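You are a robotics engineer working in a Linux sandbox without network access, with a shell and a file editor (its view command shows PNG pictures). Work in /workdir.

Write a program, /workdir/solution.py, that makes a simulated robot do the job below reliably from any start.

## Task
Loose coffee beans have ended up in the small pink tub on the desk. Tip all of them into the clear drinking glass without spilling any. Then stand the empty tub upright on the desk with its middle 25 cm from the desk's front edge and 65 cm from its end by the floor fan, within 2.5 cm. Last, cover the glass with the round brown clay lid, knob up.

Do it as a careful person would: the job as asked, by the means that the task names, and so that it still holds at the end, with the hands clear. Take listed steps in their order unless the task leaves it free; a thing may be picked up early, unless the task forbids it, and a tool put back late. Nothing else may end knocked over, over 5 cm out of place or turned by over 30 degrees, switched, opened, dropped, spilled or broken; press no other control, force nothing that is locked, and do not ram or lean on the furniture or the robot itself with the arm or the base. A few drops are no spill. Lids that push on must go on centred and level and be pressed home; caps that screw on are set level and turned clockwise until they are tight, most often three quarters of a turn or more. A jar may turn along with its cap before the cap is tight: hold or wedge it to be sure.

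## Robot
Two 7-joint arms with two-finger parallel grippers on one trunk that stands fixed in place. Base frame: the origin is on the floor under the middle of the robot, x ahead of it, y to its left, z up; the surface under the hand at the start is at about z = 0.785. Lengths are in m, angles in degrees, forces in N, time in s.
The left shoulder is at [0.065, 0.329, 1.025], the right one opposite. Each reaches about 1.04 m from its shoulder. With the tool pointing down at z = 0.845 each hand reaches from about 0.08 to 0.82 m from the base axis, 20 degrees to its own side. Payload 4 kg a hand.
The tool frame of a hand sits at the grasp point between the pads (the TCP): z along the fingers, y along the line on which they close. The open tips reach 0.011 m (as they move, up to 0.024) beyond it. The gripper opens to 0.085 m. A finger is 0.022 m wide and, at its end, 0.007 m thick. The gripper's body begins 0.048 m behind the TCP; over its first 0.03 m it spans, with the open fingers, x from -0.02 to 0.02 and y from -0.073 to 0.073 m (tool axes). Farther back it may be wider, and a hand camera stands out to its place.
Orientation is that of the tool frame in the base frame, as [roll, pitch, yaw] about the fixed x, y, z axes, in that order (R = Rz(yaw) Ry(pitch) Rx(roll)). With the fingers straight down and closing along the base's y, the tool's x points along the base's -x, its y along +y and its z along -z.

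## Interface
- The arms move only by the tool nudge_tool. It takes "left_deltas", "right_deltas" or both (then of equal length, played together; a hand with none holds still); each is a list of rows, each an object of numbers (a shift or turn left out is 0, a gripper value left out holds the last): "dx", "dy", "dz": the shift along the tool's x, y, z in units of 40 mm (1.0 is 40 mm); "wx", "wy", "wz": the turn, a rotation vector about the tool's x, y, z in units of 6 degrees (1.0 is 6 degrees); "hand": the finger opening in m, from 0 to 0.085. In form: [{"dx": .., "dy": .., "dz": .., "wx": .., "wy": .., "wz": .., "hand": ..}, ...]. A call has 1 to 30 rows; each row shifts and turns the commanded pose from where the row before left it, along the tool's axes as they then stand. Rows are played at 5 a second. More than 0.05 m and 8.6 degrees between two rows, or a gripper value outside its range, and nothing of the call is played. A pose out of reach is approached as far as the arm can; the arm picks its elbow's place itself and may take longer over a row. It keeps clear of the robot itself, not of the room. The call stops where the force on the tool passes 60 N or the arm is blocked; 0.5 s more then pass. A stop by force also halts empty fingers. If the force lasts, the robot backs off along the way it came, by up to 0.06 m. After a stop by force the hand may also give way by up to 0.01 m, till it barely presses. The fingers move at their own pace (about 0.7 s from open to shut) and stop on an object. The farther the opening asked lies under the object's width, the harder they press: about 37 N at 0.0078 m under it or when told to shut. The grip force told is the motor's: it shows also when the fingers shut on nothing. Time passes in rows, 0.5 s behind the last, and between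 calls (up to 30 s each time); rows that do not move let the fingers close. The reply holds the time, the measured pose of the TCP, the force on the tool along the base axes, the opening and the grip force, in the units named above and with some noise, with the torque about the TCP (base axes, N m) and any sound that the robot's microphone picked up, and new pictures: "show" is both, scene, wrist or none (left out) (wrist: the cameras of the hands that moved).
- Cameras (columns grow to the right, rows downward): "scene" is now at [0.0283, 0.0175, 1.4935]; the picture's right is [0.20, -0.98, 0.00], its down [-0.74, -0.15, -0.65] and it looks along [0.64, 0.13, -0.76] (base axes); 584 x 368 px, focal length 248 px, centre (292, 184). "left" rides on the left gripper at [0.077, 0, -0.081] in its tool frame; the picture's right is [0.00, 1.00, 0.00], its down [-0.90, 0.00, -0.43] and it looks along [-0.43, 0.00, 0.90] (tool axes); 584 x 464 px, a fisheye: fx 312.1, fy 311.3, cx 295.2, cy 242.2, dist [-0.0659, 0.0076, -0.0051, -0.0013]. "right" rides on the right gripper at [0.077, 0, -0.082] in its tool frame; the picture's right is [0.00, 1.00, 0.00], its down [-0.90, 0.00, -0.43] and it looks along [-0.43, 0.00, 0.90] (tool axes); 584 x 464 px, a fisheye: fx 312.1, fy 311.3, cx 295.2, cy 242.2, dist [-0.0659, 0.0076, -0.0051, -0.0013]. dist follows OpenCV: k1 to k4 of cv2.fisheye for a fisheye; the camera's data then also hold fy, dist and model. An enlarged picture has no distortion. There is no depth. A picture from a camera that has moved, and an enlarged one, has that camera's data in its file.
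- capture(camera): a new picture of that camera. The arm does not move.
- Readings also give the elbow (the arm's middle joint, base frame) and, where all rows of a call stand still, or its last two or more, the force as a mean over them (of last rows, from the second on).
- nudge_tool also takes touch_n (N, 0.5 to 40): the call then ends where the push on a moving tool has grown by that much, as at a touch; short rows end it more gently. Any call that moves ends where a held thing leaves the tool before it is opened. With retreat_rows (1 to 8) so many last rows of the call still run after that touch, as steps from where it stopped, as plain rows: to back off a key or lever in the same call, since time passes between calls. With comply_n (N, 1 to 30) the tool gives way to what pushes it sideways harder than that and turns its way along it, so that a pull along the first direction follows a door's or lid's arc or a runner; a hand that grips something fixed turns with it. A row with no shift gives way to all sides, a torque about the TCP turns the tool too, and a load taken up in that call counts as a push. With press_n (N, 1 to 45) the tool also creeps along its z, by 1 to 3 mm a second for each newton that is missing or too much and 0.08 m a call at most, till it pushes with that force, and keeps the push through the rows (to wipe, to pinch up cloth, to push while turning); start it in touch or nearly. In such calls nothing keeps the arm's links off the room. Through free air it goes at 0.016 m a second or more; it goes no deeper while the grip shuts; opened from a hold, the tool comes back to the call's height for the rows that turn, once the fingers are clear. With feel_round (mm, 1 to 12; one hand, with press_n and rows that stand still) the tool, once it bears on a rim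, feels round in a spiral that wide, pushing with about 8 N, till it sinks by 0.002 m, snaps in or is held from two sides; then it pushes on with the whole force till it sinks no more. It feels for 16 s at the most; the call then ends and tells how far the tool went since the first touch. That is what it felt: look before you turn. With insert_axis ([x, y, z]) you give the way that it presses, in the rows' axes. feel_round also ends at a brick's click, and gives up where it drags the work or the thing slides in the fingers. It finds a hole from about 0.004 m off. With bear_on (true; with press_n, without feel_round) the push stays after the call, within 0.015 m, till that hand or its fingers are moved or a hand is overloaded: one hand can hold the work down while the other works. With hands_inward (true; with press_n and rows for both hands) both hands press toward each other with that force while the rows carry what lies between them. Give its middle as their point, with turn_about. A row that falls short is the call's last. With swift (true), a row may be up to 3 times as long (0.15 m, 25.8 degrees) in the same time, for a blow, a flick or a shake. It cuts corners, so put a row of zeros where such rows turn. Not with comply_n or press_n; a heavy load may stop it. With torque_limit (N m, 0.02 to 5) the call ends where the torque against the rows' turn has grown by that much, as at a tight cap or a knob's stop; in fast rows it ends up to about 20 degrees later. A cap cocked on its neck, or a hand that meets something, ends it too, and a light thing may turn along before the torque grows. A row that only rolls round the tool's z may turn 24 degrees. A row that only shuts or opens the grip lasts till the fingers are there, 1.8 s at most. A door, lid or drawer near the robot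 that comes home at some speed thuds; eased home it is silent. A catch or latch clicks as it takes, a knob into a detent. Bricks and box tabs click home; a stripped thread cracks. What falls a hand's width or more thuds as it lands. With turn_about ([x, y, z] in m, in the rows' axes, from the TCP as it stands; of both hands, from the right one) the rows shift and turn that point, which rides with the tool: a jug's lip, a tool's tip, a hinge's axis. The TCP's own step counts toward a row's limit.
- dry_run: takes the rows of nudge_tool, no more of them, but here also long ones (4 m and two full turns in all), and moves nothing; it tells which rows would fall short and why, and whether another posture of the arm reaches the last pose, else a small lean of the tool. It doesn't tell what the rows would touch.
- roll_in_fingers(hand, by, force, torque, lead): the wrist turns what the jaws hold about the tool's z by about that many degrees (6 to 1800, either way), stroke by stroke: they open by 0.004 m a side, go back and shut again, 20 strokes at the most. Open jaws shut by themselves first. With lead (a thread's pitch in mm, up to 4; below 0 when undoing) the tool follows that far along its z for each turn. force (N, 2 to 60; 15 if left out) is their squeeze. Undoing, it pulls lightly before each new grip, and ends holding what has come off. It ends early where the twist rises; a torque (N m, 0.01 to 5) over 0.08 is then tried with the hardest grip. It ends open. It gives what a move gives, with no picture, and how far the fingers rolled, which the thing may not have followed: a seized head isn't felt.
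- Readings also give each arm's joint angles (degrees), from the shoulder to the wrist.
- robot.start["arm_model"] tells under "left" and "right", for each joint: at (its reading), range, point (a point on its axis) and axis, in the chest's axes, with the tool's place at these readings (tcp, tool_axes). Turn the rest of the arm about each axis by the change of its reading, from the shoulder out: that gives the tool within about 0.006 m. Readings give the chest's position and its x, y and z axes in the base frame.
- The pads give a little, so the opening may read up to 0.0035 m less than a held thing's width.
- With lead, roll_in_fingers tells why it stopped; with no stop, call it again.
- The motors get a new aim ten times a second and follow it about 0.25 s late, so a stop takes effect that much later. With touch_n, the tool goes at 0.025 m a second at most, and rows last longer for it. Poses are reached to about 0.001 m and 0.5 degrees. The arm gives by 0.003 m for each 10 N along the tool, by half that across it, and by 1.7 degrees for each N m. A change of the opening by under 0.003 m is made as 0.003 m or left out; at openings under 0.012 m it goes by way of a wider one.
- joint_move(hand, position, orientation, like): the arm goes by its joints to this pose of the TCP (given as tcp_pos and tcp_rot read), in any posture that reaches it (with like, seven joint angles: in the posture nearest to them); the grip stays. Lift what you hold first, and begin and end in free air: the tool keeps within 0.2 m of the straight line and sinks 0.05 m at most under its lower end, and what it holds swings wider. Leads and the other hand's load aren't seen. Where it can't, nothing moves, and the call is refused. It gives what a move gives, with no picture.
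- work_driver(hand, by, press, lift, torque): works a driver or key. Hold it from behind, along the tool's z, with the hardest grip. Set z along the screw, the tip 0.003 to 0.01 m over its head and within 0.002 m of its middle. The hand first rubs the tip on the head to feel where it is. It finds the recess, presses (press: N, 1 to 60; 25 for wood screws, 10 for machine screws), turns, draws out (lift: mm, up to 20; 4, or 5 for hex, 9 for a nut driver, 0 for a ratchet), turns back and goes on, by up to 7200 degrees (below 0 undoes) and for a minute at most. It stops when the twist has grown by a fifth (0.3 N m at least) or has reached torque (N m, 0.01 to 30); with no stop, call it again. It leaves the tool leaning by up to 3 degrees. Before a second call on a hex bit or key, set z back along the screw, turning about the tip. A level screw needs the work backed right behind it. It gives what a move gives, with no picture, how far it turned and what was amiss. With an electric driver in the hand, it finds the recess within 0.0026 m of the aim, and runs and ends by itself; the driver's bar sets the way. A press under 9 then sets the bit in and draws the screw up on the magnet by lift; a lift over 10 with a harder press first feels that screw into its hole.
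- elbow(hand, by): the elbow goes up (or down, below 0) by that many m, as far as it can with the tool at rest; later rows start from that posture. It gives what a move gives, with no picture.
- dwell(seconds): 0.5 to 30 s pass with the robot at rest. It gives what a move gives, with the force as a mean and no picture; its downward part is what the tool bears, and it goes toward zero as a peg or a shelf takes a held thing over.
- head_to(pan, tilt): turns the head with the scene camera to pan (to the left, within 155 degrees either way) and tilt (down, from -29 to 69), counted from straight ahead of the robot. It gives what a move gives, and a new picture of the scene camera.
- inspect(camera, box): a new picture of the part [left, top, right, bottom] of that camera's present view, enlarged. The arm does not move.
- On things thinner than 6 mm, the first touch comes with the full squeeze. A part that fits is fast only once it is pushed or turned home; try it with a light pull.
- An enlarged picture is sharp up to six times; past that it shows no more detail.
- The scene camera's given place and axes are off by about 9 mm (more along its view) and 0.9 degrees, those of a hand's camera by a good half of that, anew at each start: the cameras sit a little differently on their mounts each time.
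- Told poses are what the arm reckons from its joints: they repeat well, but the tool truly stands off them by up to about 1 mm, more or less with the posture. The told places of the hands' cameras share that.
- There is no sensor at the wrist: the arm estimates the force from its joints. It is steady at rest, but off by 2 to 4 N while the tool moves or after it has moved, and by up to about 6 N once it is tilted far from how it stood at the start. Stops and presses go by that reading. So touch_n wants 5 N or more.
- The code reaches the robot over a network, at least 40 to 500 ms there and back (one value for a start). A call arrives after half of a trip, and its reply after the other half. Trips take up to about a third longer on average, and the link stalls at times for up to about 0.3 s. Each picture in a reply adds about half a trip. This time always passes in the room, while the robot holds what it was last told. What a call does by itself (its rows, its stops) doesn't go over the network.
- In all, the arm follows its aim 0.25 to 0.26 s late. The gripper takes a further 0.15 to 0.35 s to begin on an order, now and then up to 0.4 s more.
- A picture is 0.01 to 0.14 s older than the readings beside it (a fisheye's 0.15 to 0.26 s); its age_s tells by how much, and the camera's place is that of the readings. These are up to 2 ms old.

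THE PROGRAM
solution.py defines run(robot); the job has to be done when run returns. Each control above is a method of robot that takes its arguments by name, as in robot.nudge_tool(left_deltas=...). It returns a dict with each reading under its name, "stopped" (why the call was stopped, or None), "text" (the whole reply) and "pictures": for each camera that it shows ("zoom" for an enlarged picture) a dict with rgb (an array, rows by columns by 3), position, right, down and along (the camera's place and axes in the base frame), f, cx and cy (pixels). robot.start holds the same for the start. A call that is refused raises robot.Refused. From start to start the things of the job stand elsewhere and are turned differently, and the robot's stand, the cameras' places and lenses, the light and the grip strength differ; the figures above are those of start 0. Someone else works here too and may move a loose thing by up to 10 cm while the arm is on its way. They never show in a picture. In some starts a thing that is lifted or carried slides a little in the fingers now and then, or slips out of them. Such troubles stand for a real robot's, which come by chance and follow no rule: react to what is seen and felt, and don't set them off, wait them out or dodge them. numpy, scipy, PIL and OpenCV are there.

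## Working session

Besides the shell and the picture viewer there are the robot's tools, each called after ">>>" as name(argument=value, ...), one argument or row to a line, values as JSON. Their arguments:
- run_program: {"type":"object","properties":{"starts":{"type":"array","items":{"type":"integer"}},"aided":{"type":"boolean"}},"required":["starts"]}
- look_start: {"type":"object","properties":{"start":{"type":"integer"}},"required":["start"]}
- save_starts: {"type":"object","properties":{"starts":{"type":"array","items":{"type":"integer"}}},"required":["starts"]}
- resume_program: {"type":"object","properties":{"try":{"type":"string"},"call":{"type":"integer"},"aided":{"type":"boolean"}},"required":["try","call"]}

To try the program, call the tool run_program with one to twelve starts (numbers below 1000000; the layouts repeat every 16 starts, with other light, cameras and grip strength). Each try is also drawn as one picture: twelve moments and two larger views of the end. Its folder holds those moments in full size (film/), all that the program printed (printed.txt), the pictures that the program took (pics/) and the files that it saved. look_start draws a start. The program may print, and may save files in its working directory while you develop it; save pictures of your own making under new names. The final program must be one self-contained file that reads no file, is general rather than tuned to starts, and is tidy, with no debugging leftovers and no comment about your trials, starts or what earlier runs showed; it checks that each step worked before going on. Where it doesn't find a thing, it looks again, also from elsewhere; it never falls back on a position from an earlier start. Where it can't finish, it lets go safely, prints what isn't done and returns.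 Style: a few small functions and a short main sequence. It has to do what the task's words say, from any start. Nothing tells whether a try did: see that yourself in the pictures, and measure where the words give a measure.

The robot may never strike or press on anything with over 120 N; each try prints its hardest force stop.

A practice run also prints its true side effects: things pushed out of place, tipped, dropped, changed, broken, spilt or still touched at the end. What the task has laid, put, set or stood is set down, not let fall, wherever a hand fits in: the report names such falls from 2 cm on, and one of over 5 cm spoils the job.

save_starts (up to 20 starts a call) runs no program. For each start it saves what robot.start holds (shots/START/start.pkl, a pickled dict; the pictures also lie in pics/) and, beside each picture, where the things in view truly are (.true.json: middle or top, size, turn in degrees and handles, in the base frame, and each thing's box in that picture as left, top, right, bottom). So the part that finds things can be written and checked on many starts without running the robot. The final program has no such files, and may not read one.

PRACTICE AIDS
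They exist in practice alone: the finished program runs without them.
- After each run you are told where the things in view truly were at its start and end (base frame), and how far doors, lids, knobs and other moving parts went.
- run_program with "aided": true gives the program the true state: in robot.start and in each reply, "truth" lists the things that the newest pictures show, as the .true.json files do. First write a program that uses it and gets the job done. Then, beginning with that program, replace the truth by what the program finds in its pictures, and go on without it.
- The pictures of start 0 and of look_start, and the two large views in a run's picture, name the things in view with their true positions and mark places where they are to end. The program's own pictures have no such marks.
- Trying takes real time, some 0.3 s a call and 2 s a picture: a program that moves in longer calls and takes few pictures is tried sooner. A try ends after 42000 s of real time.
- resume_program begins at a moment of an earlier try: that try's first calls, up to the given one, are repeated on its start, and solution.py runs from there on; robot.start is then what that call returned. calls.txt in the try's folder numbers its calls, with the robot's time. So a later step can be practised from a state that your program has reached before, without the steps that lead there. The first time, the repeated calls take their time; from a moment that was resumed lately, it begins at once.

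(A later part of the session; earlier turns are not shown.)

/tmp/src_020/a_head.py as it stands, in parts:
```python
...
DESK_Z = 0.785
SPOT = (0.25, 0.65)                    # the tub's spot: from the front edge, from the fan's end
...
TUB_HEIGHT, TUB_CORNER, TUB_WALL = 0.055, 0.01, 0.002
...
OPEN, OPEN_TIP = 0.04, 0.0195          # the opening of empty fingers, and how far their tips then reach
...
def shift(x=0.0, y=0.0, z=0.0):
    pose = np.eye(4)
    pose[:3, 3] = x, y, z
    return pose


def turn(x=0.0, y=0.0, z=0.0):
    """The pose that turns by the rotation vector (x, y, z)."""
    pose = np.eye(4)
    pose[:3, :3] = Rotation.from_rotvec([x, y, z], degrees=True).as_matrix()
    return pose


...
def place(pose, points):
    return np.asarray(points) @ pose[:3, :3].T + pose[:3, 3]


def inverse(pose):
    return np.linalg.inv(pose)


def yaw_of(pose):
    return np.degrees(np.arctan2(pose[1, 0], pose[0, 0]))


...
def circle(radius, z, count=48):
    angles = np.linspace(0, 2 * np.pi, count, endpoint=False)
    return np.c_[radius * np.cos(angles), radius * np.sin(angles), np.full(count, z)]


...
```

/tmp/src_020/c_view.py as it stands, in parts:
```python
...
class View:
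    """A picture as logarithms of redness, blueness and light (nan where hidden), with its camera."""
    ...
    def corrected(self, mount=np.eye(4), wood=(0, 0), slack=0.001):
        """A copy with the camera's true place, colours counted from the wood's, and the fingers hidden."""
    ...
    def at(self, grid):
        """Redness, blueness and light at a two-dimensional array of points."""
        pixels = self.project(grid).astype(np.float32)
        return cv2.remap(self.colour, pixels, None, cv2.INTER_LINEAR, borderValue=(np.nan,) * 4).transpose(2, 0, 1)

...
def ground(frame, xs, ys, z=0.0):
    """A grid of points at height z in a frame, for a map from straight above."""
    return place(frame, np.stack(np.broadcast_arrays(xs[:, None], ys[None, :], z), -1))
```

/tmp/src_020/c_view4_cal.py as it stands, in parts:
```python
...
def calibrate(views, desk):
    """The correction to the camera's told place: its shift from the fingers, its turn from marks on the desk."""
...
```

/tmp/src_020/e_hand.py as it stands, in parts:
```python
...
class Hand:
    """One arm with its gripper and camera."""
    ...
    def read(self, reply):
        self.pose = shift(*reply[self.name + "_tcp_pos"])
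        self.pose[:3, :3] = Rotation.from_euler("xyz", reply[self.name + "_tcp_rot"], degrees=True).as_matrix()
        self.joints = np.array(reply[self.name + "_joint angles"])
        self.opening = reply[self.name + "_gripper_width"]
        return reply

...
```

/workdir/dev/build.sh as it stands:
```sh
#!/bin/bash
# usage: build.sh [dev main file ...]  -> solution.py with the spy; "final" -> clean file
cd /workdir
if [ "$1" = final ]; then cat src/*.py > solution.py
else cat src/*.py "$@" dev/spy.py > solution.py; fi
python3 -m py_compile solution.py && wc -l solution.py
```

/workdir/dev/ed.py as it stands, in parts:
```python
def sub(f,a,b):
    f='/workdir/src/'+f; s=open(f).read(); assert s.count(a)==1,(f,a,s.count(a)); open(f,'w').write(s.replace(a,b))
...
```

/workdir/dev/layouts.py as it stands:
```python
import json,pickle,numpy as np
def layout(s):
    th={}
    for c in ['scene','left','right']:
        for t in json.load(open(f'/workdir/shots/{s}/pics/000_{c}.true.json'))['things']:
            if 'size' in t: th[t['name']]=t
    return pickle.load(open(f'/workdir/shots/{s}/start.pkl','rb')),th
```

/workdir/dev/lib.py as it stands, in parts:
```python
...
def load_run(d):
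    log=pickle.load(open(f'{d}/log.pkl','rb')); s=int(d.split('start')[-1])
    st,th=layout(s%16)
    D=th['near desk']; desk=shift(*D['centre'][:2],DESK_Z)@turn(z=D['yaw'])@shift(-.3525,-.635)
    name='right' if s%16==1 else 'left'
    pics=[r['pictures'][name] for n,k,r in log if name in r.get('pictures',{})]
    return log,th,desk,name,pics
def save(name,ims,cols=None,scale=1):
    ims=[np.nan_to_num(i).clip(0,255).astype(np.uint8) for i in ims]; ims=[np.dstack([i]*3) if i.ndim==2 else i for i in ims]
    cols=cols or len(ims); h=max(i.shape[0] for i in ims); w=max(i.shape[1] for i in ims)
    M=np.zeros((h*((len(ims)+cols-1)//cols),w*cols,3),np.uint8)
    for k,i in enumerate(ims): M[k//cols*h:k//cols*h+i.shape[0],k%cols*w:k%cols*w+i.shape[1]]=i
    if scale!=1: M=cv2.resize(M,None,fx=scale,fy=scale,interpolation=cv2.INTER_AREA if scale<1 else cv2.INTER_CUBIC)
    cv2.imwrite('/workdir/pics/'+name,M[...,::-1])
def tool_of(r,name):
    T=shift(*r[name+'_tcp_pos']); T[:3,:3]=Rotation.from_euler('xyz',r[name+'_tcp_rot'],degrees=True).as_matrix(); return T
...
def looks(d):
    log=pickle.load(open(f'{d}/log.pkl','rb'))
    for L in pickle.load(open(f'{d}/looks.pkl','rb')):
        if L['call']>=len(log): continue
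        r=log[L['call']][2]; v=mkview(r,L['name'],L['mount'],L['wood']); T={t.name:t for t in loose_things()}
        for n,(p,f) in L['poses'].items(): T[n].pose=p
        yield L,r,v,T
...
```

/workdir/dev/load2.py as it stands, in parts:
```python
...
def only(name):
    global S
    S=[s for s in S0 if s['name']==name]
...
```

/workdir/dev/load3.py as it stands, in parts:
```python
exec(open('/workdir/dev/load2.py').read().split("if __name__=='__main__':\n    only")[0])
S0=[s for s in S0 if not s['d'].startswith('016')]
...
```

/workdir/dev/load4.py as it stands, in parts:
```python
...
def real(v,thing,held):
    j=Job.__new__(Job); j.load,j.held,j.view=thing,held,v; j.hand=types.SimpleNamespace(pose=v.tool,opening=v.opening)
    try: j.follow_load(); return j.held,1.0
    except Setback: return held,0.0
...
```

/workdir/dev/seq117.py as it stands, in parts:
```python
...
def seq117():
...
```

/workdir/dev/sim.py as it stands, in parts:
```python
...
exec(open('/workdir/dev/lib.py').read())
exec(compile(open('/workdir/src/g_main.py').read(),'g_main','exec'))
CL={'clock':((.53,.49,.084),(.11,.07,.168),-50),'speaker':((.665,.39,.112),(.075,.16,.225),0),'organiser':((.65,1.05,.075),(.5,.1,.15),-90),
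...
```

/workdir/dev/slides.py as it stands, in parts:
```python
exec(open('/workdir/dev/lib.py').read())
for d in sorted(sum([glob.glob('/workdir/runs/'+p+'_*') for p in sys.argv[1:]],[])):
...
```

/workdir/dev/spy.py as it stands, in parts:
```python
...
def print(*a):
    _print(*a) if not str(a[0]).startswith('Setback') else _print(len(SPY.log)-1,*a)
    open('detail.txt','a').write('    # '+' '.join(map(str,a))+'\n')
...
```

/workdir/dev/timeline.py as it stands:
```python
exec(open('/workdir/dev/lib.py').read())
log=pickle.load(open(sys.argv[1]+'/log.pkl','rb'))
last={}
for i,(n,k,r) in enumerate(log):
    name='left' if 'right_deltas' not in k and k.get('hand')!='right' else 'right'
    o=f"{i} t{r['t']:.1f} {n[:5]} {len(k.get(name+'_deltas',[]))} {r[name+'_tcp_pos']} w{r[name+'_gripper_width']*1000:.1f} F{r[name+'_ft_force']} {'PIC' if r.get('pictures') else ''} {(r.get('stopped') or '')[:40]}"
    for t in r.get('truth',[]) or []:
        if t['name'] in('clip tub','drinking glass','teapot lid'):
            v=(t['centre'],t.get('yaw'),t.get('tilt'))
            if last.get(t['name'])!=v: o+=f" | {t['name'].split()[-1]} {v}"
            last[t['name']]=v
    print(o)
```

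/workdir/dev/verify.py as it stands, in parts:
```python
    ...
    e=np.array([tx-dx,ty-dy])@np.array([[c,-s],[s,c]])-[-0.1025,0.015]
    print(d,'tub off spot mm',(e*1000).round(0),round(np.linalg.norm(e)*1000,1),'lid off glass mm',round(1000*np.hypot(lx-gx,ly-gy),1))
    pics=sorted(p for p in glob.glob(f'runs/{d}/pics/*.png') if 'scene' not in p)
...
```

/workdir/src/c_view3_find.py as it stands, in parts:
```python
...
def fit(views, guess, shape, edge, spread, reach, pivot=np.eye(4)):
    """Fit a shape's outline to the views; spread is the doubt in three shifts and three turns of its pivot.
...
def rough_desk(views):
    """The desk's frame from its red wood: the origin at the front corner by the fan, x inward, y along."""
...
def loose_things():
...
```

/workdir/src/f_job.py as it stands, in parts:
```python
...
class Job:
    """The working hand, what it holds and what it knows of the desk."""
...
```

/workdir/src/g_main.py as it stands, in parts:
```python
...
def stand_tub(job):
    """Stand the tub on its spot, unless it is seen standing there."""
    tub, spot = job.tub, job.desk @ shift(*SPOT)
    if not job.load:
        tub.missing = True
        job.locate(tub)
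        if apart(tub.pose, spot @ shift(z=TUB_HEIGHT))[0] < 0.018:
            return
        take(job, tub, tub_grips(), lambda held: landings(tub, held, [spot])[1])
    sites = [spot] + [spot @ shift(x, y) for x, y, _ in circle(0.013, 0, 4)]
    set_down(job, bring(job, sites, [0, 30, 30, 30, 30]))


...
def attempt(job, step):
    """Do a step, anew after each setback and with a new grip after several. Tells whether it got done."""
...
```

```bash
cd /workdir; cat > dev/deskcheck.py <<'EOF'
exec(open('/workdir/dev/lib.py').read())
import json
from PIL import Image
def pic(p):
    j=json.load(open(p.replace('.png','.json'))); j['rgb']=np.array(Image.open(p).convert('RGB')); return j
def run_views(d):
    s=int(d.split('start')[-1]); st,th=layout(s%16); name='right' if s%16==1 else 'left'
    v0=View(st['pictures'][name],tool_of(st,name),.085); cam=inverse(v0.tool)@v0.pose
    P=[p for p in sorted(glob.glob(f'{d}/pics/*_{name}.png')) if '/000_' not in p]
    V=[]
    for p in P:
        v=View(pic(p),None,OPEN); v.tool=v.pose@inverse(cam); V.append(v)
    D=th['near desk']; return V,shift(*D['centre'][:2],DESK_Z)@turn(z=D['yaw'])@shift(-.3525,-.635),P
if __name__=='__main__':
  for d in sys.argv[1:]:
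    V,true,P=run_views(d); raw=V[:6]
    mount=calibrate(raw,true)
    bare = ground(true, np.arange(0.02, 0.3, 0.01), np.arange(0.1, 0.9, 0.01))
    wood = np.nanmedian([view.corrected(mount).at(bare)[:2] for view in raw], (0, 2, 3))
    views=[v.corrected(mount,wood) for v in raw]
    desk,fits,_=fit(views, rough_desk(views), desk_shape, wood_edge, [0.05, 0.05, 0, 0, 0, 3], 0.02)
    E=inverse(true)@desk
    print(d[-12:],'spot error mm',((place(E,[*SPOT,0])[:2]-SPOT)*1000).round(1),'yaw',round(yaw_of(E),2),'fits',round(fits,2),flush=True)
EOF
python3 dev/deskcheck.py runs/022_start129 runs/022_start113 runs/021_start101 runs/021_start110 runs/021_start107 runs/022_start118 runs/021_start109 runs/021_start105
```

```text
022_start129 spot error mm [-0.8  7. ] yaw 0.15 fits 0.6
022_start113 spot error mm [2.1 1.8] yaw -0.04 fits 0.65
021_start101 spot error mm [2.6 5.1] yaw 0.06 fits 0.72
021_start110 spot error mm [2.5 7.3] yaw 0.14 fits 0.76
021_start107 spot error mm [-2.6  3.1] yaw 0.27 fits 0.69
022_start118 spot error mm [-0.2  4. ] yaw 0.06 fits 0.74
021_start109 spot error mm [1.2 2.6] yaw 0.1 fits 0.71
021_start105 spot error mm [ 2.9 -4.3] yaw -0.06 fits 0.75
```

```bash
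cd /workdir; python3 - <<'EOF'
import sys; sys.path.insert(0,'/workdir/dev')
from ed import *
sub('g_main.py','circle(0.013, 0, 4)','circle(0.01, 0, 4)')
sub('g_main.py','spot @ shift(z=TUB_HEIGHT))[0] < 0.018','spot @ shift(z=TUB_HEIGHT))[0] < 0.015')
EOF
cat > /tmp/mk.py <<'EOF'
exec(open('/workdir/dev/load4.py').read().split("only(sys.argv[1])")[0])
V,held=seq117()
for n,v in V[1:9]: held,_=real(v,T['tub'],held)
L=pickle.load(open('/workdir/runs/023_start117/looks.pkl','rb'))[3]
print(L['poses'].keys(), n)
pickle.dump((L,held),open('/tmp/state117.pkl','wb'))
open('/tmp/res117.py','w').write(f'''
import pickle as _q
def run(robot):
    L, held = _q.loads({pickle.dumps((L,held))!r})
    job = Job.__new__(Job)
    job.hand, job.idle = Hand(robot, "left"), Hand(robot, "right")
    job.tub, job.glass, job.lid = job.things = loose_things()
    for t in job.things: t.pose, t.missing = L["poses"][t.name]
    job.desk, job.mount, job.wood, job.lamp = L["desk"], L["mount"], L["wood"], L["lamp"]
    job.load, job.held, job.random = job.tub, held, np.random.default_rng(0)
    print([attempt(job, step) for step in (stand_tub, cover_glass, stand_tub)])
''')
EOF
python3 /tmp/mk.py; dev/build.sh /tmp/res117.py
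```

```text
dict_keys(['tub', 'glass', 'lid']) 053
1194 solution.py
```

>>> resume_program(
  try="022_start117",
  call=41,
  aided=true,
)

```text
start 117: the program ran to its end; ended at 219 s after 29 calls; force stops 0; side effects: none; picture: runs/026_start117/film.png
truly, at the start (base frame, m): clip tub middle [0.388, 0.824, 0.812], turned 45.0 degrees; drinking glass middle [0.193, 0.661, 0.845], turned -163.0 degrees; near desk middle [0.515, 0.62, 0.392], turned 45.0 degrees; teapot lid middle [0.446, 0.293, 0.8], turned 118.0 degrees; study lamp shade middle [0.489, 0.698, 1.136], turned to -70.0 degrees (shut -70.0, open 10.0)
truly, at the end (base frame, m): clip tub middle [0.433, 0.559, 0.812], turned 45.0 degrees; drinking glass middle [0.193, 0.661, 0.845], turned -163.0 degrees; near desk middle [0.515, 0.62, 0.392], turned 45.0 degrees; study lamp shade middle [0.489, 0.698, 1.136], turned to -70.0 degrees (shut -70.0, open 10.0)
truly, parts that move: study lamp shade turns from -70 (shut) to 10 (open) degrees: -70 at the start, -70 to -70 on the way, -70 at the end; clock winding key turns from 0 (shut) to 360 (open) degrees: -0 at the start, -0 to -0 on the way, -0 at the end
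[True, True, True]
```

```bash
cd /workdir; d=$(ls -d runs/* | tail -1); echo $d; cat $d/detail.txt; python3 dev/timeline.py $d | cut -c1-170; dev/build.sh final
```

```text
runs/026_start117
  2 t153 set_down: tub*e[0,1,0] tilt 1/2 w3
  5 t160 set_down: tub*e[-1,1,1] tilt 0/1 w3
  8 t166 confirm/set_down: tube[1,1,1]
 10 t178 confirm/take: lide[0,1,0]
 12 t182 confirm/take: lide[0,1,0]
 14 t186 confirm/take: lide[0,1,0]
 17 t191 take: lid*e[0,1,1] tilt 1/0 w20
 19 t199 confirm/cover_glass: glasse[1,1,0] lid*e[0,1,0] tilt 2/4 w20
 21 t202 set_down: lid*e[1,0,0] tilt 1/4 w19
 24 t209 set_down: lid*e[0,0,0] tilt 2/2 w20
 27 t214 confirm/set_down: lide[0,0,0]
 29 t219 locate/stand_tub: tube[1,1,1]
    # [True, True, True]
0 t147.3 start 0 [0.3808, 0.5337, 0.8721] w2.9 F[-5.1, 1.2, -0.6] PIC  | tub ([0.436, 0.56, 0.827], 30.0, 3) | lid ([0.446, 0.293, 0.8], 118.0, 0)
1 t152.2 nudge 16 [0.3883, 0.521, 0.8748] w2.9 F[-3.4, 3.4, 0.1]   | tub ([0.434, 0.557, 0.826], 44.0, 2)
2 t153.3 nudge 1 [0.3879, 0.5212, 0.8748] w2.9 F[-3.2, 3.4, -0.1] PIC  | tub ([0.433, 0.558, 0.826], 44.0, 2)
3 t154.7 nudge 1 [0.3877, 0.5215, 0.8737] w2.9 F[-3.6, 2.9, -0.7]   | tub ([0.432, 0.559, 0.825], 44.0, 2)
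4 t158.9 nudge 25 [0.388, 0.5217, 0.8608] w2.9 F[-3.2, 3.8, -0.9]  stopped in row 16 (left hand): the force | tub ([0.433, 0.56, 0.813], 45.0, 1)
5 t160.0 nudge 1 [0.3881, 0.5215, 0.8609] w2.9 F[-3.1, 4.0, -0.5] PIC  | tub ([0.433, 0.559, 0.813], 45.0, 1)
6 t162.5 nudge 2 [0.3881, 0.5216, 0.8609] w40.0 F[-2.9, 3.8, -0.8]   | tub ([0.433, 0.559, 0.812], 45.0, 0)
7 t164.4 nudge 5 [0.3666, 0.5431, 0.9244] w40.0 F[-2.9, 0.6, 0.9]  
8 t165.5 nudge 1 [0.3677, 0.5425, 0.924] w40.0 F[-2.6, 0.8, 0.9] PIC 
9 t177.3 nudge 14 [0.4567, 0.3086, 0.8981] w40.0 F[-2.1, 0.2, 0.1]  
10 t178.4 nudge 1 [0.4563, 0.3089, 0.8982] w40.0 F[-2.1, 0.5, 0.0] PIC  | glass ([0.193, 0.661, 0.845], -163.0, 0)
11 t180.4 nudge 4 [0.452, 0.3034, 0.8662] w40.0 F[-1.3, 2.1, -0.6]  
12 t181.5 nudge 1 [0.4521, 0.3037, 0.8667] w40.0 F[-1.5, 2.2, -0.6] PIC 
13 t184.7 nudge 10 [0.4478, 0.2963, 0.8282] w40.0 F[-2.1, 1.1, 0.9]  
14 t185.8 nudge 1 [0.448, 0.2966, 0.8287] w40.0 F[-2.1, 1.1, 0.8] PIC 
15 t187.9 nudge 2 [0.4479, 0.2966, 0.8287] w19.6 F[-2.3, 1.1, 1.0]  
16 t189.6 nudge 4 [0.448, 0.2975, 0.8585] w19.6 F[-3.1, 0.1, -2.9]   | lid ([0.446, 0.294, 0.83], 118.0, 0)
17 t190.7 nudge 1 [0.448, 0.2974, 0.8582] w19.6 F[-3.2, 0.1, -2.8] PIC  | lid ([0.446, 0.294, 0.829], 118.0, 0)
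18 t197.7 nudge 25 [0.1101, 0.7072, 0.9784] w19.2 F[-3.7, 0.9, -0.7]   | lid ([0.114, 0.705, 0.95], -152.0, 4)
19 t198.8 nudge 1 [0.1104, 0.707, 0.9787] w19.6 F[-3.5, 0.8, -0.7] PIC  | lid ([0.114, 0.704, 0.951], -152.0, 4)
20 t200.7 nudge 4 [0.1898, 0.6638, 0.9731] w19.2 F[-3.4, 0.5, -0.9]   | lid ([0.194, 0.661, 0.945], -152.0, 4)
21 t201.8 nudge 1 [0.1893, 0.6641, 0.9729] w19.2 F[-3.6, 0.6, -1.0] PIC  | lid ([0.193, 0.662, 0.945], -152.0, 4)
22 t204.0 nudge 5 [0.1891, 0.6639, 0.9599] w19.2 F[-1.5, 1.6, 0.8]   | lid ([0.193, 0.661, 0.932], -152.0, 3)
23 t208.2 nudge 25 [0.1884, 0.6656, 0.9488] w19.6 F[-2.1, 1.2, 0.2]  stopped in row 16 (left hand): the force | lid ([0.193, 0.664, 0.921], -152.0, 2)
24 t209.2 nudge 1 [0.1887, 0.6641, 0.9489] w19.6 F[-1.6, 1.9, 0.1] PIC  | lid ([0.193, 0.662, 0.921], -152.0, 2)
25 t211.2 nudge 2 [0.1886, 0.6642, 0.9489] w40.4 F[-1.3, 1.9, 0.1]   | lid ([0.193, 0.663, 0.92], -153.0, 0)
26 t213.2 nudge 5 [0.1707, 0.6707, 1.0168] w40.4 F[-3.2, 1.2, -0.1]  
27 t214.5 nudge 1 [0.1708, 0.6705, 1.0157] w40.4 F[-3.2, 1.2, 0.1] PIC 
28 t217.8 nudge 9 [0.3219, 0.5317, 1.0329] w40.4 F[-2.7, 2.0, -2.4]  
29 t218.9 nudge 1 [0.322, 0.5321, 1.0329] w40.4 F[-2.6, 2.1, -1.1] PIC 
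1114 solution.py
```

```bash
cd /workdir; cat src/*.py | cmp - solution.py && echo clean; awk 'length>120' solution.py | wc -l; grep -c -i -E "spy|inject|truth|pickle|open\(" solution.py; rm -rf /tmp/src_027; cp -r src /tmp/src_027
```

```text
clean
0
0
```

>>> run_program(
  starts=[130,131,132,133,134,135,136,137,138,139,140,141],
  aided=false,
)

```text
start 130: the program ran to its end; ended at 191 s after 69 calls; force stops 0; side effects: none; picture: runs/027_start130/film.png
truly, at the start (base frame, m): clip tub middle [0.957, 0.196, 0.812], turned 0.0 degrees; drinking glass middle [0.659, 0.35, 0.845], turned -116.0 degrees; near desk middle [0.802, 0.125, 0.392], turned 0.0 degrees; teapot lid middle [0.524, -0.15, 0.8], turned -29.0 degrees
truly, at the end (base frame, m): clip tub middle [0.7, 0.141, 0.812], turned -30.0 degrees; drinking glass middle [0.659, 0.35, 0.845], turned -116.0 degrees; near desk middle [0.802, 0.125, 0.392], turned 0.0 degrees; teapot lid middle [0.659, 0.351, 0.92], turned 60.0 degrees; study lamp shade middle [0.84, 0.198, 1.136], turned to -70.0 degrees (shut -70.0, open 10.0); ballpoint pen middle [0.785, -0.14, 0.79], turned 65.0 degrees
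truly, parts that move: study lamp shade turns from -70 (shut) to 10 (open) degrees: -70 at the start, -70 to -70 on the way, -70 at the end; clock winding key turns from 0 (shut) to 360 (open) degrees: -0 at the start, -0 to -0 on the way, -0 at the end
Done.

start 131: the program ran to its end; ended at 204 s after 68 calls; force stops 0; side effects: none; picture: runs/027_start131/film.png
truly, at the start (base frame, m): clip tub middle [0.869, 0.342, 0.812], turned 0.0 degrees; drinking glass middle [0.672, 0.311, 0.845], turned 172.0 degrees; near desk middle [0.852, 0.125, 0.392], turned 0.0 degrees; teapot lid middle [0.589, -0.225, 0.8], turned -8.0 degrees
truly, at the end (base frame, m): clip tub middle [0.75, 0.14, 0.812], turned 15.0 degrees; drinking glass middle [0.672, 0.311, 0.845], turned 172.0 degrees; near desk middle [0.852, 0.125, 0.392], turned 0.0 degrees; teapot lid middle [0.671, 0.311, 0.92], turned 80.0 degrees; study lamp shade middle [0.89, 0.198, 1.136], turned to -70.0 degrees (shut -70.0, open 10.0); ballpoint pen middle [0.835, -0.14, 0.79], turned 65.0 degrees; alarm clock middle [1.03, -0.02, 0.869], turned -50.0 degrees; clock winding key middle [1.064, 0.008, 0.853], turned to -0.0 degrees (shut 0.0, open 360.0)
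truly, parts that move: study lamp shade turns from -70 (shut) to 10 (open) degrees: -70 at the start, -70 to -70 on the way, -70 at the end; study lamp switch slides from 0 (shut) to 14 (open) mm: 0 at the start, 0 to 0 on the way, 0 at the end; clock winding key turns from 0 (shut) to 360 (open) degrees: -0 at the start, -0 to -0 on the way, -0 at the end
Done.

start 132: the program ran to its end; ended at 179 s after 68 calls; force stops 0; side effects: none; picture: runs/027_start132/film.png
truly, at the start (base frame, m): clip tub middle [0.934, 0.329, 0.812], turned 0.0 degrees; drinking glass middle [0.57, 0.148, 0.845], turned 55.0 degrees; near desk middle [0.802, 0.125, 0.392], turned 0.0 degrees; teapot lid middle [0.657, 0.003, 0.8], turned -16.0 degrees
truly, at the end (base frame, m): clip tub middle [0.701, 0.141, 0.812], turned -60.0 degrees; drinking glass middle [0.57, 0.148, 0.845], turned 55.0 degrees; near desk middle [0.802, 0.125, 0.392], turned 0.0 degrees; teapot lid middle [0.571, 0.149, 0.92], turned -1.0 degrees; study lamp shade middle [0.84, 0.198, 1.136], turned to -70.0 degrees (shut -70.0, open 10.0); school atlas middle [0.615, 0.6, 0.792], turned 62.0 degrees; school book middle [0.925, 0.58, 0.812], turned -6.0 degrees; school book middle [0.933, 0.59, 0.801], turned -1.0 degrees; school book middle [0.925, 0.6, 0.79], turned 4.0 degrees; wooden toy house middle [1.098, 0.36, 0.976], turned 0.0 degrees; desk organiser middle [1.1, 0.54, 0.86], turned -90.0 degrees
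truly, parts that move: study lamp shade turns from -70 (shut) to 10 (open) degrees: -70 at the start, -70 to -70 on the way, -70 at the end; study lamp switch slides from 0 (shut) to 14 (open) mm: 0 at the start, 0 to 0 on the way, 0 at the end; clock winding key turns from 0 (shut) to 360 (open) degrees: -0 at the start, -0 to -0 on the way, -0 at the end
Done.

start 133: the program ran to its end; ended at 208 s after 68 calls; force stops 0; side effects: none; picture: runs/027_start133/film.png
truly, at the start (base frame, m): clip tub middle [0.388, 0.824, 0.812], turned 45.0 degrees; drinking glass middle [0.193, 0.661, 0.845], turned -163.0 degrees; near desk middle [0.515, 0.62, 0.392], turned 45.0 degrees; teapot lid middle [0.446, 0.293, 0.8], turned 118.0 degrees; study lamp shade middle [0.489, 0.698, 1.136], turned to -70.0 degrees (shut -70.0, open 10.0)
truly, at the end (base frame, m): clip tub middle [0.43, 0.563, 0.812], turned 30.0 degrees; drinking glass middle [0.193, 0.661, 0.845], turned -163.0 degrees; near desk middle [0.515, 0.62, 0.392], turned 45.0 degrees; study lamp shade middle [0.489, 0.698, 1.136], turned to -70.0 degrees (shut -70.0, open 10.0); ballpoint pen middle [0.69, 0.421, 0.79], turned 110.0 degrees
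truly, parts that move: study lamp shade turns from -70 (shut) to 10 (open) degrees: -70 at the start, -70 to -70 on the way, -70 at the end; study lamp switch slides from 0 (shut) to 14 (open) mm: 0 at the start, 0 to 0 on the way, 0 at the end; clock winding key turns from 0 (shut) to 360 (open) degrees: -0 at the start, -0 to -0 on the way, -0 at the end
Done.

start 134: the program ran to its end; ended at 198 s after 68 calls; force stops 0; side effects: none; picture: runs/027_start134/film.png
truly, at the start (base frame, m): clip tub middle [0.817, 0.099, 0.812], turned 0.0 degrees; drinking glass middle [0.517, 0.31, 0.845], turned -33.0 degrees; near desk middle [0.802, 0.125, 0.392], turned 0.0 degrees; teapot lid middle [0.534, -0.011, 0.8], turned -107.0 degrees
truly, at the end (base frame, m): clip tub middle [0.702, 0.141, 0.812], turned -45.0 degrees; drinking glass middle [0.517, 0.31, 0.845], turned -33.0 degrees; near desk middle [0.802, 0.125, 0.392], turned 0.0 degrees; teapot lid middle [0.518, 0.31, 0.92], turned -61.0 degrees; study lamp shade middle [0.84, 0.198, 1.136], turned to -70.0 degrees (shut -70.0, open 10.0); ballpoint pen middle [0.785, -0.14, 0.79], turned 65.0 degrees; alarm clock middle [0.98, -0.02, 0.869], turned -50.0 degrees; clock winding key middle [1.014, 0.008, 0.853], turned to -0.0 degrees (shut 0.0, open 360.0); tape roll middle [0.965, -0.14, 0.8], turned -47.0 degrees; mobile phone middle [0.9, -0.2, 0.789], turned 20.0 degrees
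truly, parts that move: study lamp shade turns from -70 (shut) to 10 (open) degrees: -70 at the start, -70 to -70 on the way, -70 at the end; clock winding key turns from 0 (shut) to 360 (open) degrees: -0 at the start, -0 to -0 on the way, -0 at the end; study lamp switch slides from 0 (shut) to 14 (open) mm: 0 at the start, 0 to 0 on the way, 0 at the end
Done.

start 135: the program ran to its end; ended at 205 s after 66 calls; force stops 0; side effects: none; picture: runs/027_start135/film.png
truly, at the start (base frame, m): clip tub middle [0.922, 0.14, 0.812], turned 0.0 degrees; drinking glass middle [0.508, 0.157, 0.845], turned 60.0 degrees; near desk middle [0.802, 0.125, 0.392], turned 0.0 degrees; teapot lid middle [0.498, 0.036, 0.8], turned -178.0 degrees
truly, at the end (base frame, m): clip tub middle [0.702, 0.14, 0.812], turned -61.0 degrees; drinking glass middle [0.508, 0.157, 0.845], turned 60.0 degrees; near desk middle [0.802, 0.125, 0.392], turned 0.0 degrees; teapot lid middle [0.507, 0.157, 0.92], turned -146.0 degrees; study lamp shade middle [0.84, 0.198, 1.136], turned to -70.0 degrees (shut -70.0, open 10.0); school atlas middle [0.615, 0.6, 0.792], turned 62.0 degrees
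truly, parts that move: study lamp shade turns from -70 (shut) to 10 (open) degrees: -70 at the start, -70 to -70 on the way, -70 at the end; clock winding key turns from 0 (shut) to 360 (open) degrees: -0 at the start, -0 to -0 on the way, -0 at the end
Setback: the tub is not in the fingers as it should be.
Done.

start 136: the program ran to its end; ended at 194 s after 68 calls; force stops 0; side effects: none; picture: runs/027_start136/film.png
truly, at the start (base frame, m): clip tub middle [0.798, 0.257, 0.812], turned 0.0 degrees; drinking glass middle [0.505, 0.352, 0.845], turned -57.0 degrees; near desk middle [0.802, 0.125, 0.392], turned 0.0 degrees; teapot lid middle [0.673, -0.008, 0.8], turned 180.0 degrees
truly, at the end (base frame, m): clip tub middle [0.702, 0.138, 0.812], turned 0.0 degrees; drinking glass middle [0.505, 0.352, 0.845], turned -56.0 degrees; near desk middle [0.802, 0.125, 0.392], turned 0.0 degrees; teapot lid middle [0.505, 0.353, 0.92], turned -165.0 degrees; study lamp shade middle [0.84, 0.198, 1.136], turned to -70.0 degrees (shut -70.0, open 10.0); school atlas middle [0.615, 0.6, 0.792], turned 62.0 degrees; school book middle [0.925, 0.58, 0.812], turned -6.0 degrees; school book middle [0.933, 0.59, 0.801], turned -1.0 degrees; school book middle [0.925, 0.6, 0.79], turned 4.0 degrees; wooden toy house middle [1.098, 0.36, 0.976], turned 0.0 degrees; desk organiser middle [1.1, 0.54, 0.86], turned -90.0 degrees
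truly, parts that move: study lamp shade turns from -70 (shut) to 10 (open) degrees: -70 at the start, -70 to -70 on the way, -70 at the end; study lamp switch slides from 0 (shut) to 14 (open) mm: 0 at the start, 0 to 0 on the way, 0 at the end; clock winding key turns from 0 (shut) to 360 (open) degrees: -0 at the start, -0 to -0 on the way, -0 at the end
Done.

start 137: the program ran to its end; ended at 187 s after 68 calls; force stops 0; side effects: none; picture: runs/027_start137/film.png
truly, at the start (base frame, m): clip tub middle [0.837, 0.234, 0.812], turned 0.0 degrees; drinking glass middle [0.51, 0.409, 0.845], turned -97.0 degrees; near desk middle [0.802, 0.175, 0.392], turned 0.0 degrees; teapot lid middle [0.652, 0.002, 0.8], turned 77.0 degrees
truly, at the end (base frame, m): clip tub middle [0.7, 0.193, 0.812], turned -75.0 degrees; drinking glass middle [0.51, 0.409, 0.845], turned -97.0 degrees; near desk middle [0.802, 0.175, 0.392], turned 0.0 degrees; teapot lid middle [0.512, 0.411, 0.92], turned 82.0 degrees; study lamp shade middle [0.84, 0.248, 1.136], turned to -70.0 degrees (shut -70.0, open 10.0); ballpoint pen middle [0.785, -0.09, 0.79], turned 65.0 degrees; alarm clock middle [0.98, 0.03, 0.869], turned -50.0 degrees
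truly, parts that move: study lamp shade turns from -70 (shut) to 10 (open) degrees: -70 at the start, -70 to -70 on the way, -70 at the end; clock winding key turns from 0 (shut) to 360 (open) degrees: -0 at the start, -0 to -0 on the way, -0 at the end
Done.

start 138: the program ran to its end; ended at 198 s after 69 calls; force stops 0; side effects: none; picture: runs/027_start138/film.png
truly, at the start (base frame, m): clip tub middle [0.909, 0.239, 0.812], turned 0.0 degrees; drinking glass middle [0.599, 0.408, 0.845], turned -77.0 degrees; near desk middle [0.802, 0.175, 0.392], turned 0.0 degrees; teapot lid middle [0.494, -0.146, 0.8], turned -167.0 degrees
truly, at the end (base frame, m): clip tub middle [0.701, 0.191, 0.812], turned -90.0 degrees; drinking glass middle [0.599, 0.408, 0.845], turned -77.0 degrees; near desk middle [0.802, 0.175, 0.392], turned 0.0 degrees; teapot lid middle [0.598, 0.409, 0.92], turned -107.0 degrees; study lamp shade middle [0.84, 0.248, 1.136], turned to -70.0 degrees (shut -70.0, open 10.0); ballpoint pen middle [0.785, -0.09, 0.79], turned 65.0 degrees; alarm clock middle [0.98, 0.03, 0.869], turned -50.0 degrees
truly, parts that move: study lamp shade turns from -70 (shut) to 10 (open) degrees: -70 at the start, -70 to -70 on the way, -70 at the end; clock winding key turns from 0 (shut) to 360 (open) degrees: -0 at the start, -0 to -0 on the way, -0 at the end; study lamp switch slides from 0 (shut) to 14 (open) mm: 0 at the start, 0 to 0 on the way, 0 at the end
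Done.

start 139: the program ran to its end; ended at 194 s after 68 calls; force stops 0; side effects: none; picture: runs/027_start139/film.png
truly, at the start (base frame, m): clip tub middle [0.893, 0.372, 0.812], turned 0.0 degrees; drinking glass middle [0.588, 0.348, 0.845], turned 29.0 degrees; near desk middle [0.802, 0.125, 0.392], turned 0.0 degrees; teapot lid middle [0.509, -0.151, 0.8], turned -112.0 degrees; study lamp shade middle [0.84, 0.198, 1.136], turned to -70.0 degrees (shut -70.0, open 10.0)
truly, at the end (base frame, m): clip tub middle [0.701, 0.142, 0.812], turned -75.0 degrees; drinking glass middle [0.588, 0.348, 0.845], turned 30.0 degrees; near desk middle [0.802, 0.125, 0.392], turned 0.0 degrees; teapot lid middle [0.589, 0.35, 0.92], turned -97.0 degrees; study lamp shade middle [0.84, 0.198, 1.136], turned to -70.0 degrees (shut -70.0, open 10.0); school atlas middle [0.615, 0.6, 0.792], turned 62.0 degrees; school book middle [0.925, 0.58, 0.812], turned -6.0 degrees; school book middle [0.933, 0.59, 0.801], turned -1.0 degrees; school book middle [0.925, 0.6, 0.79], turned 4.0 degrees; wooden toy house middle [1.098, 0.36, 0.976], turned 0.0 degrees; desk organiser middle [1.1, 0.54, 0.86], turned -90.0 degrees
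truly, parts that move: study lamp shade turns from -70 (shut) to 10 (open) degrees: -70 at the start, -70 to -70 on the way, -70 at the end; study lamp switch slides from 0 (shut) to 14 (open) mm: 0 at the start, 0 to 0 on the way, 0 at the end; clock winding key turns from 0 (shut) to 360 (open) degrees: -0 at the start, -0 to -0 on the way, -0 at the end
Done.

start 140: the program ran to its end; ended at 180 s after 68 calls; force stops 0; side effects: none; picture: runs/027_start140/film.png
truly, at the start (base frame, m): clip tub middle [0.927, 0.235, 0.812], turned 0.0 degrees; drinking glass middle [0.705, 0.409, 0.845], turned 8.0 degrees; near desk middle [0.852, 0.175, 0.392], turned 0.0 degrees; teapot lid middle [0.565, 0.22, 0.8], turned 22.0 degrees
truly, at the end (base frame, m): clip tub middle [0.751, 0.192, 0.812], turned 30.0 degrees; drinking glass middle [0.705, 0.409, 0.845], turned 8.0 degrees; near desk middle [0.852, 0.175, 0.392], turned 0.0 degrees; teapot lid middle [0.705, 0.409, 0.92], turned 21.0 degrees; study lamp shade middle [0.89, 0.248, 1.136], turned to -70.0 degrees (shut -70.0, open 10.0); ballpoint pen middle [0.835, -0.09, 0.79], turned 65.0 degrees; alarm clock middle [1.03, 0.03, 0.869], turned -50.0 degrees; clock winding key middle [1.064, 0.058, 0.853], turned to -0.0 degrees (shut 0.0, open 360.0)
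truly, parts that move: study lamp shade turns from -70 (shut) to 10 (open) degrees: -70 at the start, -70 to -70 on the way, -70 at the end; clock winding key turns from 0 (shut) to 360 (open) degrees: -0 at the start, -0 to -0 on the way, -0 at the end
Done.

start 141: the program ran to its end; ended at 213 s after 68 calls; force stops 0; side effects: none; picture: runs/027_start141/film.png
truly, at the start (base frame, m): clip tub middle [0.955, 0.431, 0.812], turned 0.0 degrees; drinking glass middle [0.502, 0.284, 0.845], turned -43.0 degrees; near desk middle [0.802, 0.175, 0.392], turned 0.0 degrees; teapot lid middle [0.57, -0.016, 0.8], turned -130.0 degrees
truly, at the end (base frame, m): clip tub middle [0.7, 0.195, 0.812], turned -75.0 degrees; drinking glass middle [0.502, 0.284, 0.845], turned -43.0 degrees; near desk middle [0.802, 0.175, 0.392], turned 0.0 degrees; teapot lid middle [0.503, 0.286, 0.92], turned -103.0 degrees; study lamp shade middle [0.84, 0.248, 1.136], turned to -70.0 degrees (shut -70.0, open 10.0); school atlas middle [0.615, 0.65, 0.792], turned 62.0 degrees; school book middle [0.925, 0.63, 0.812], turned -6.0 degrees; school book middle [0.933, 0.64, 0.801], turned -1.0 degrees; school book middle [0.925, 0.65, 0.79], turned 4.0 degrees; wooden toy house middle [1.098, 0.41, 0.976], turned 0.0 degrees; desk organiser middle [1.1, 0.59, 0.86], turned -90.0 degrees
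truly, parts that move: study lamp shade turns from -70 (shut) to 10 (open) degrees: -70 at the start, -70 to -70 on the way, -70 at the end; study lamp switch slides from 0 (shut) to 14 (open) mm: 0 at the start, 0 to 0 on the way, 0 at the end; clock winding key turns from 0 (shut) to 360 (open) degrees: -0 at the start, -0 to -0 on the way, -0 at the end
Done.
```

```bash
cd /workdir; cat > /tmp/t027.txt <<'EOF'
027_start130 .7 .141 .659 .35 .659 .351 .802 .125 0
027_start131 .75 .14 .672 .311 .671 .311 .852 .125 0
027_start132 .701 .141 .57 .148 .571 .149 .802 .125 0
027_start133 .43 .563 .193 .661 nan nan .515 .62 45
027_start134 .702 .141 .517 .31 .518 .31 .802 .125 0
027_start135 .702 .14 .508 .157 .507 .157 .802 .125 0
027_start136 .702 .138 .505 .352 .505 .353 .802 .125 0
027_start137 .7 .193 .51 .409 .512 .411 .802 .175 0
027_start138 .701 .191 .599 .408 .598 .409 .802 .175 0
027_start139 .701 .142 .588 .348 .589 .35 .802 .125 0
027_start140 .751 .192 .705 .409 .705 .409 .852 .175 0
027_start141 .7 .195 .502 .284 .503 .286 .802 .175 0
EOF
sed -i 's/round(1000\*np.hypot(lx-gx,ly-gy),1)/np.round(1000*np.hypot(lx-gx,ly-gy),1)/' dev/verify.py
python3 dev/verify.py /tmp/t027.txt pics/verify_027.png; sed -n 36,54p runs/027_start135/calls.txt | tr '\n' ';'; echo; ls runs/027_start135/pics | grep png | tr '\n' ' '
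python3 - <<'EOF'
from PIL import Image, ImageDraw
import numpy as np, glob, json
T=[]
def tile(p):
    im=Image.open(p).convert('RGB').crop((60,60,524,464)).resize((348,303))
    j=json.load(open(p.replace('.png','.json')))
    im=Image.fromarray(np.clip(np.array(im)*1.4,0,255).astype(np.uint8)); ImageDraw.Draw(im).text((3,3),p.split('/')[-3][-3:]+' '+p.split('/')[-1][:3]+' '+str(j['position']),fill=(255,255,0)); return np.array(im)
P=sorted(glob.glob('/workdir/runs/027_start135/pics/*_left.png'))[1:]
Q=sorted(glob.glob('/workdir/runs/027_start133/pics/*_left.png'))[1:]
T=[tile(p) for p in [P[9],P[10]]+P[16:22]+Q[-5:-1]]
Image.fromarray(np.vstack([np.hstack(T[i:i+4]) for i in range(0,12,4)])).save('/workdir/pics/m135.png')
EOF
```

```text
027_start130 tub off spot mm [0. 1.] 1.1 lid off glass mm 1.0
027_start131 tub off spot mm [1. 0.] 0.5 lid off glass mm 1.0
027_start132 tub off spot mm [1. 1.] 1.8 lid off glass mm 1.4
027_start133 tub off spot mm [2. 5.] 5.2 lid off glass mm nan
027_start134 tub off spot mm [2. 1.] 2.7 lid off glass mm 1.0
027_start135 tub off spot mm [2. 0.] 2.5 lid off glass mm 1.0
027_start136 tub off spot mm [ 2. -2.] 3.2 lid off glass mm 1.0
027_start137 tub off spot mm [0. 3.] 3.0 lid off glass mm 2.8
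027_start138 tub off spot mm [1. 1.] 1.8 lid off glass mm 1.4
027_start139 tub off spot mm [1. 2.] 2.5 lid off glass mm 2.2
027_start140 tub off spot mm [2. 2.] 2.5 lid off glass mm 0.0
027_start141 tub off spot mm [0. 5.] 5.0 lid off glass mm 2.2
36 131.5 s nudge_tool;37 132.6 s nudge_tool;38 139.9 s nudge_tool;39 145.3 s nudge_tool;40 149.0 s nudge_tool;41 149.8 s nudge_tool;42 151.6 s nudge_tool;43 153.5 s nudge_tool;44 156.8 s nudge_tool;45 157.9 s nudge_tool;46 164.4 s nudge_tool;47 165.5 s nudge_tool;48 167.6 s nudge_tool;49 168.7 s nudge_tool;50 172.1 s nudge_tool;51 173.2 s nudge_tool;52 175.4 s nudge_tool;53 177.1 s nudge_tool;54 178.3 s nudge_tool;
000_left.png 000_right.png 000_scene.png 006_left.png 009_left.png 012_left.png 015_left.png 018_left.png 020_left.png 024_left.png 026_left.png 029_left.png 033_left.png 036_left.png 039_left.png 042_left.png 045_left.png 047_left.png 050_left.png 053_left.png 059_left.png 063_left.png 066_left.png 069_left.png 071_left.png 075_left.png 077_left.png 080_left.png 083_left.png 087_left.png 089_left.png 
```

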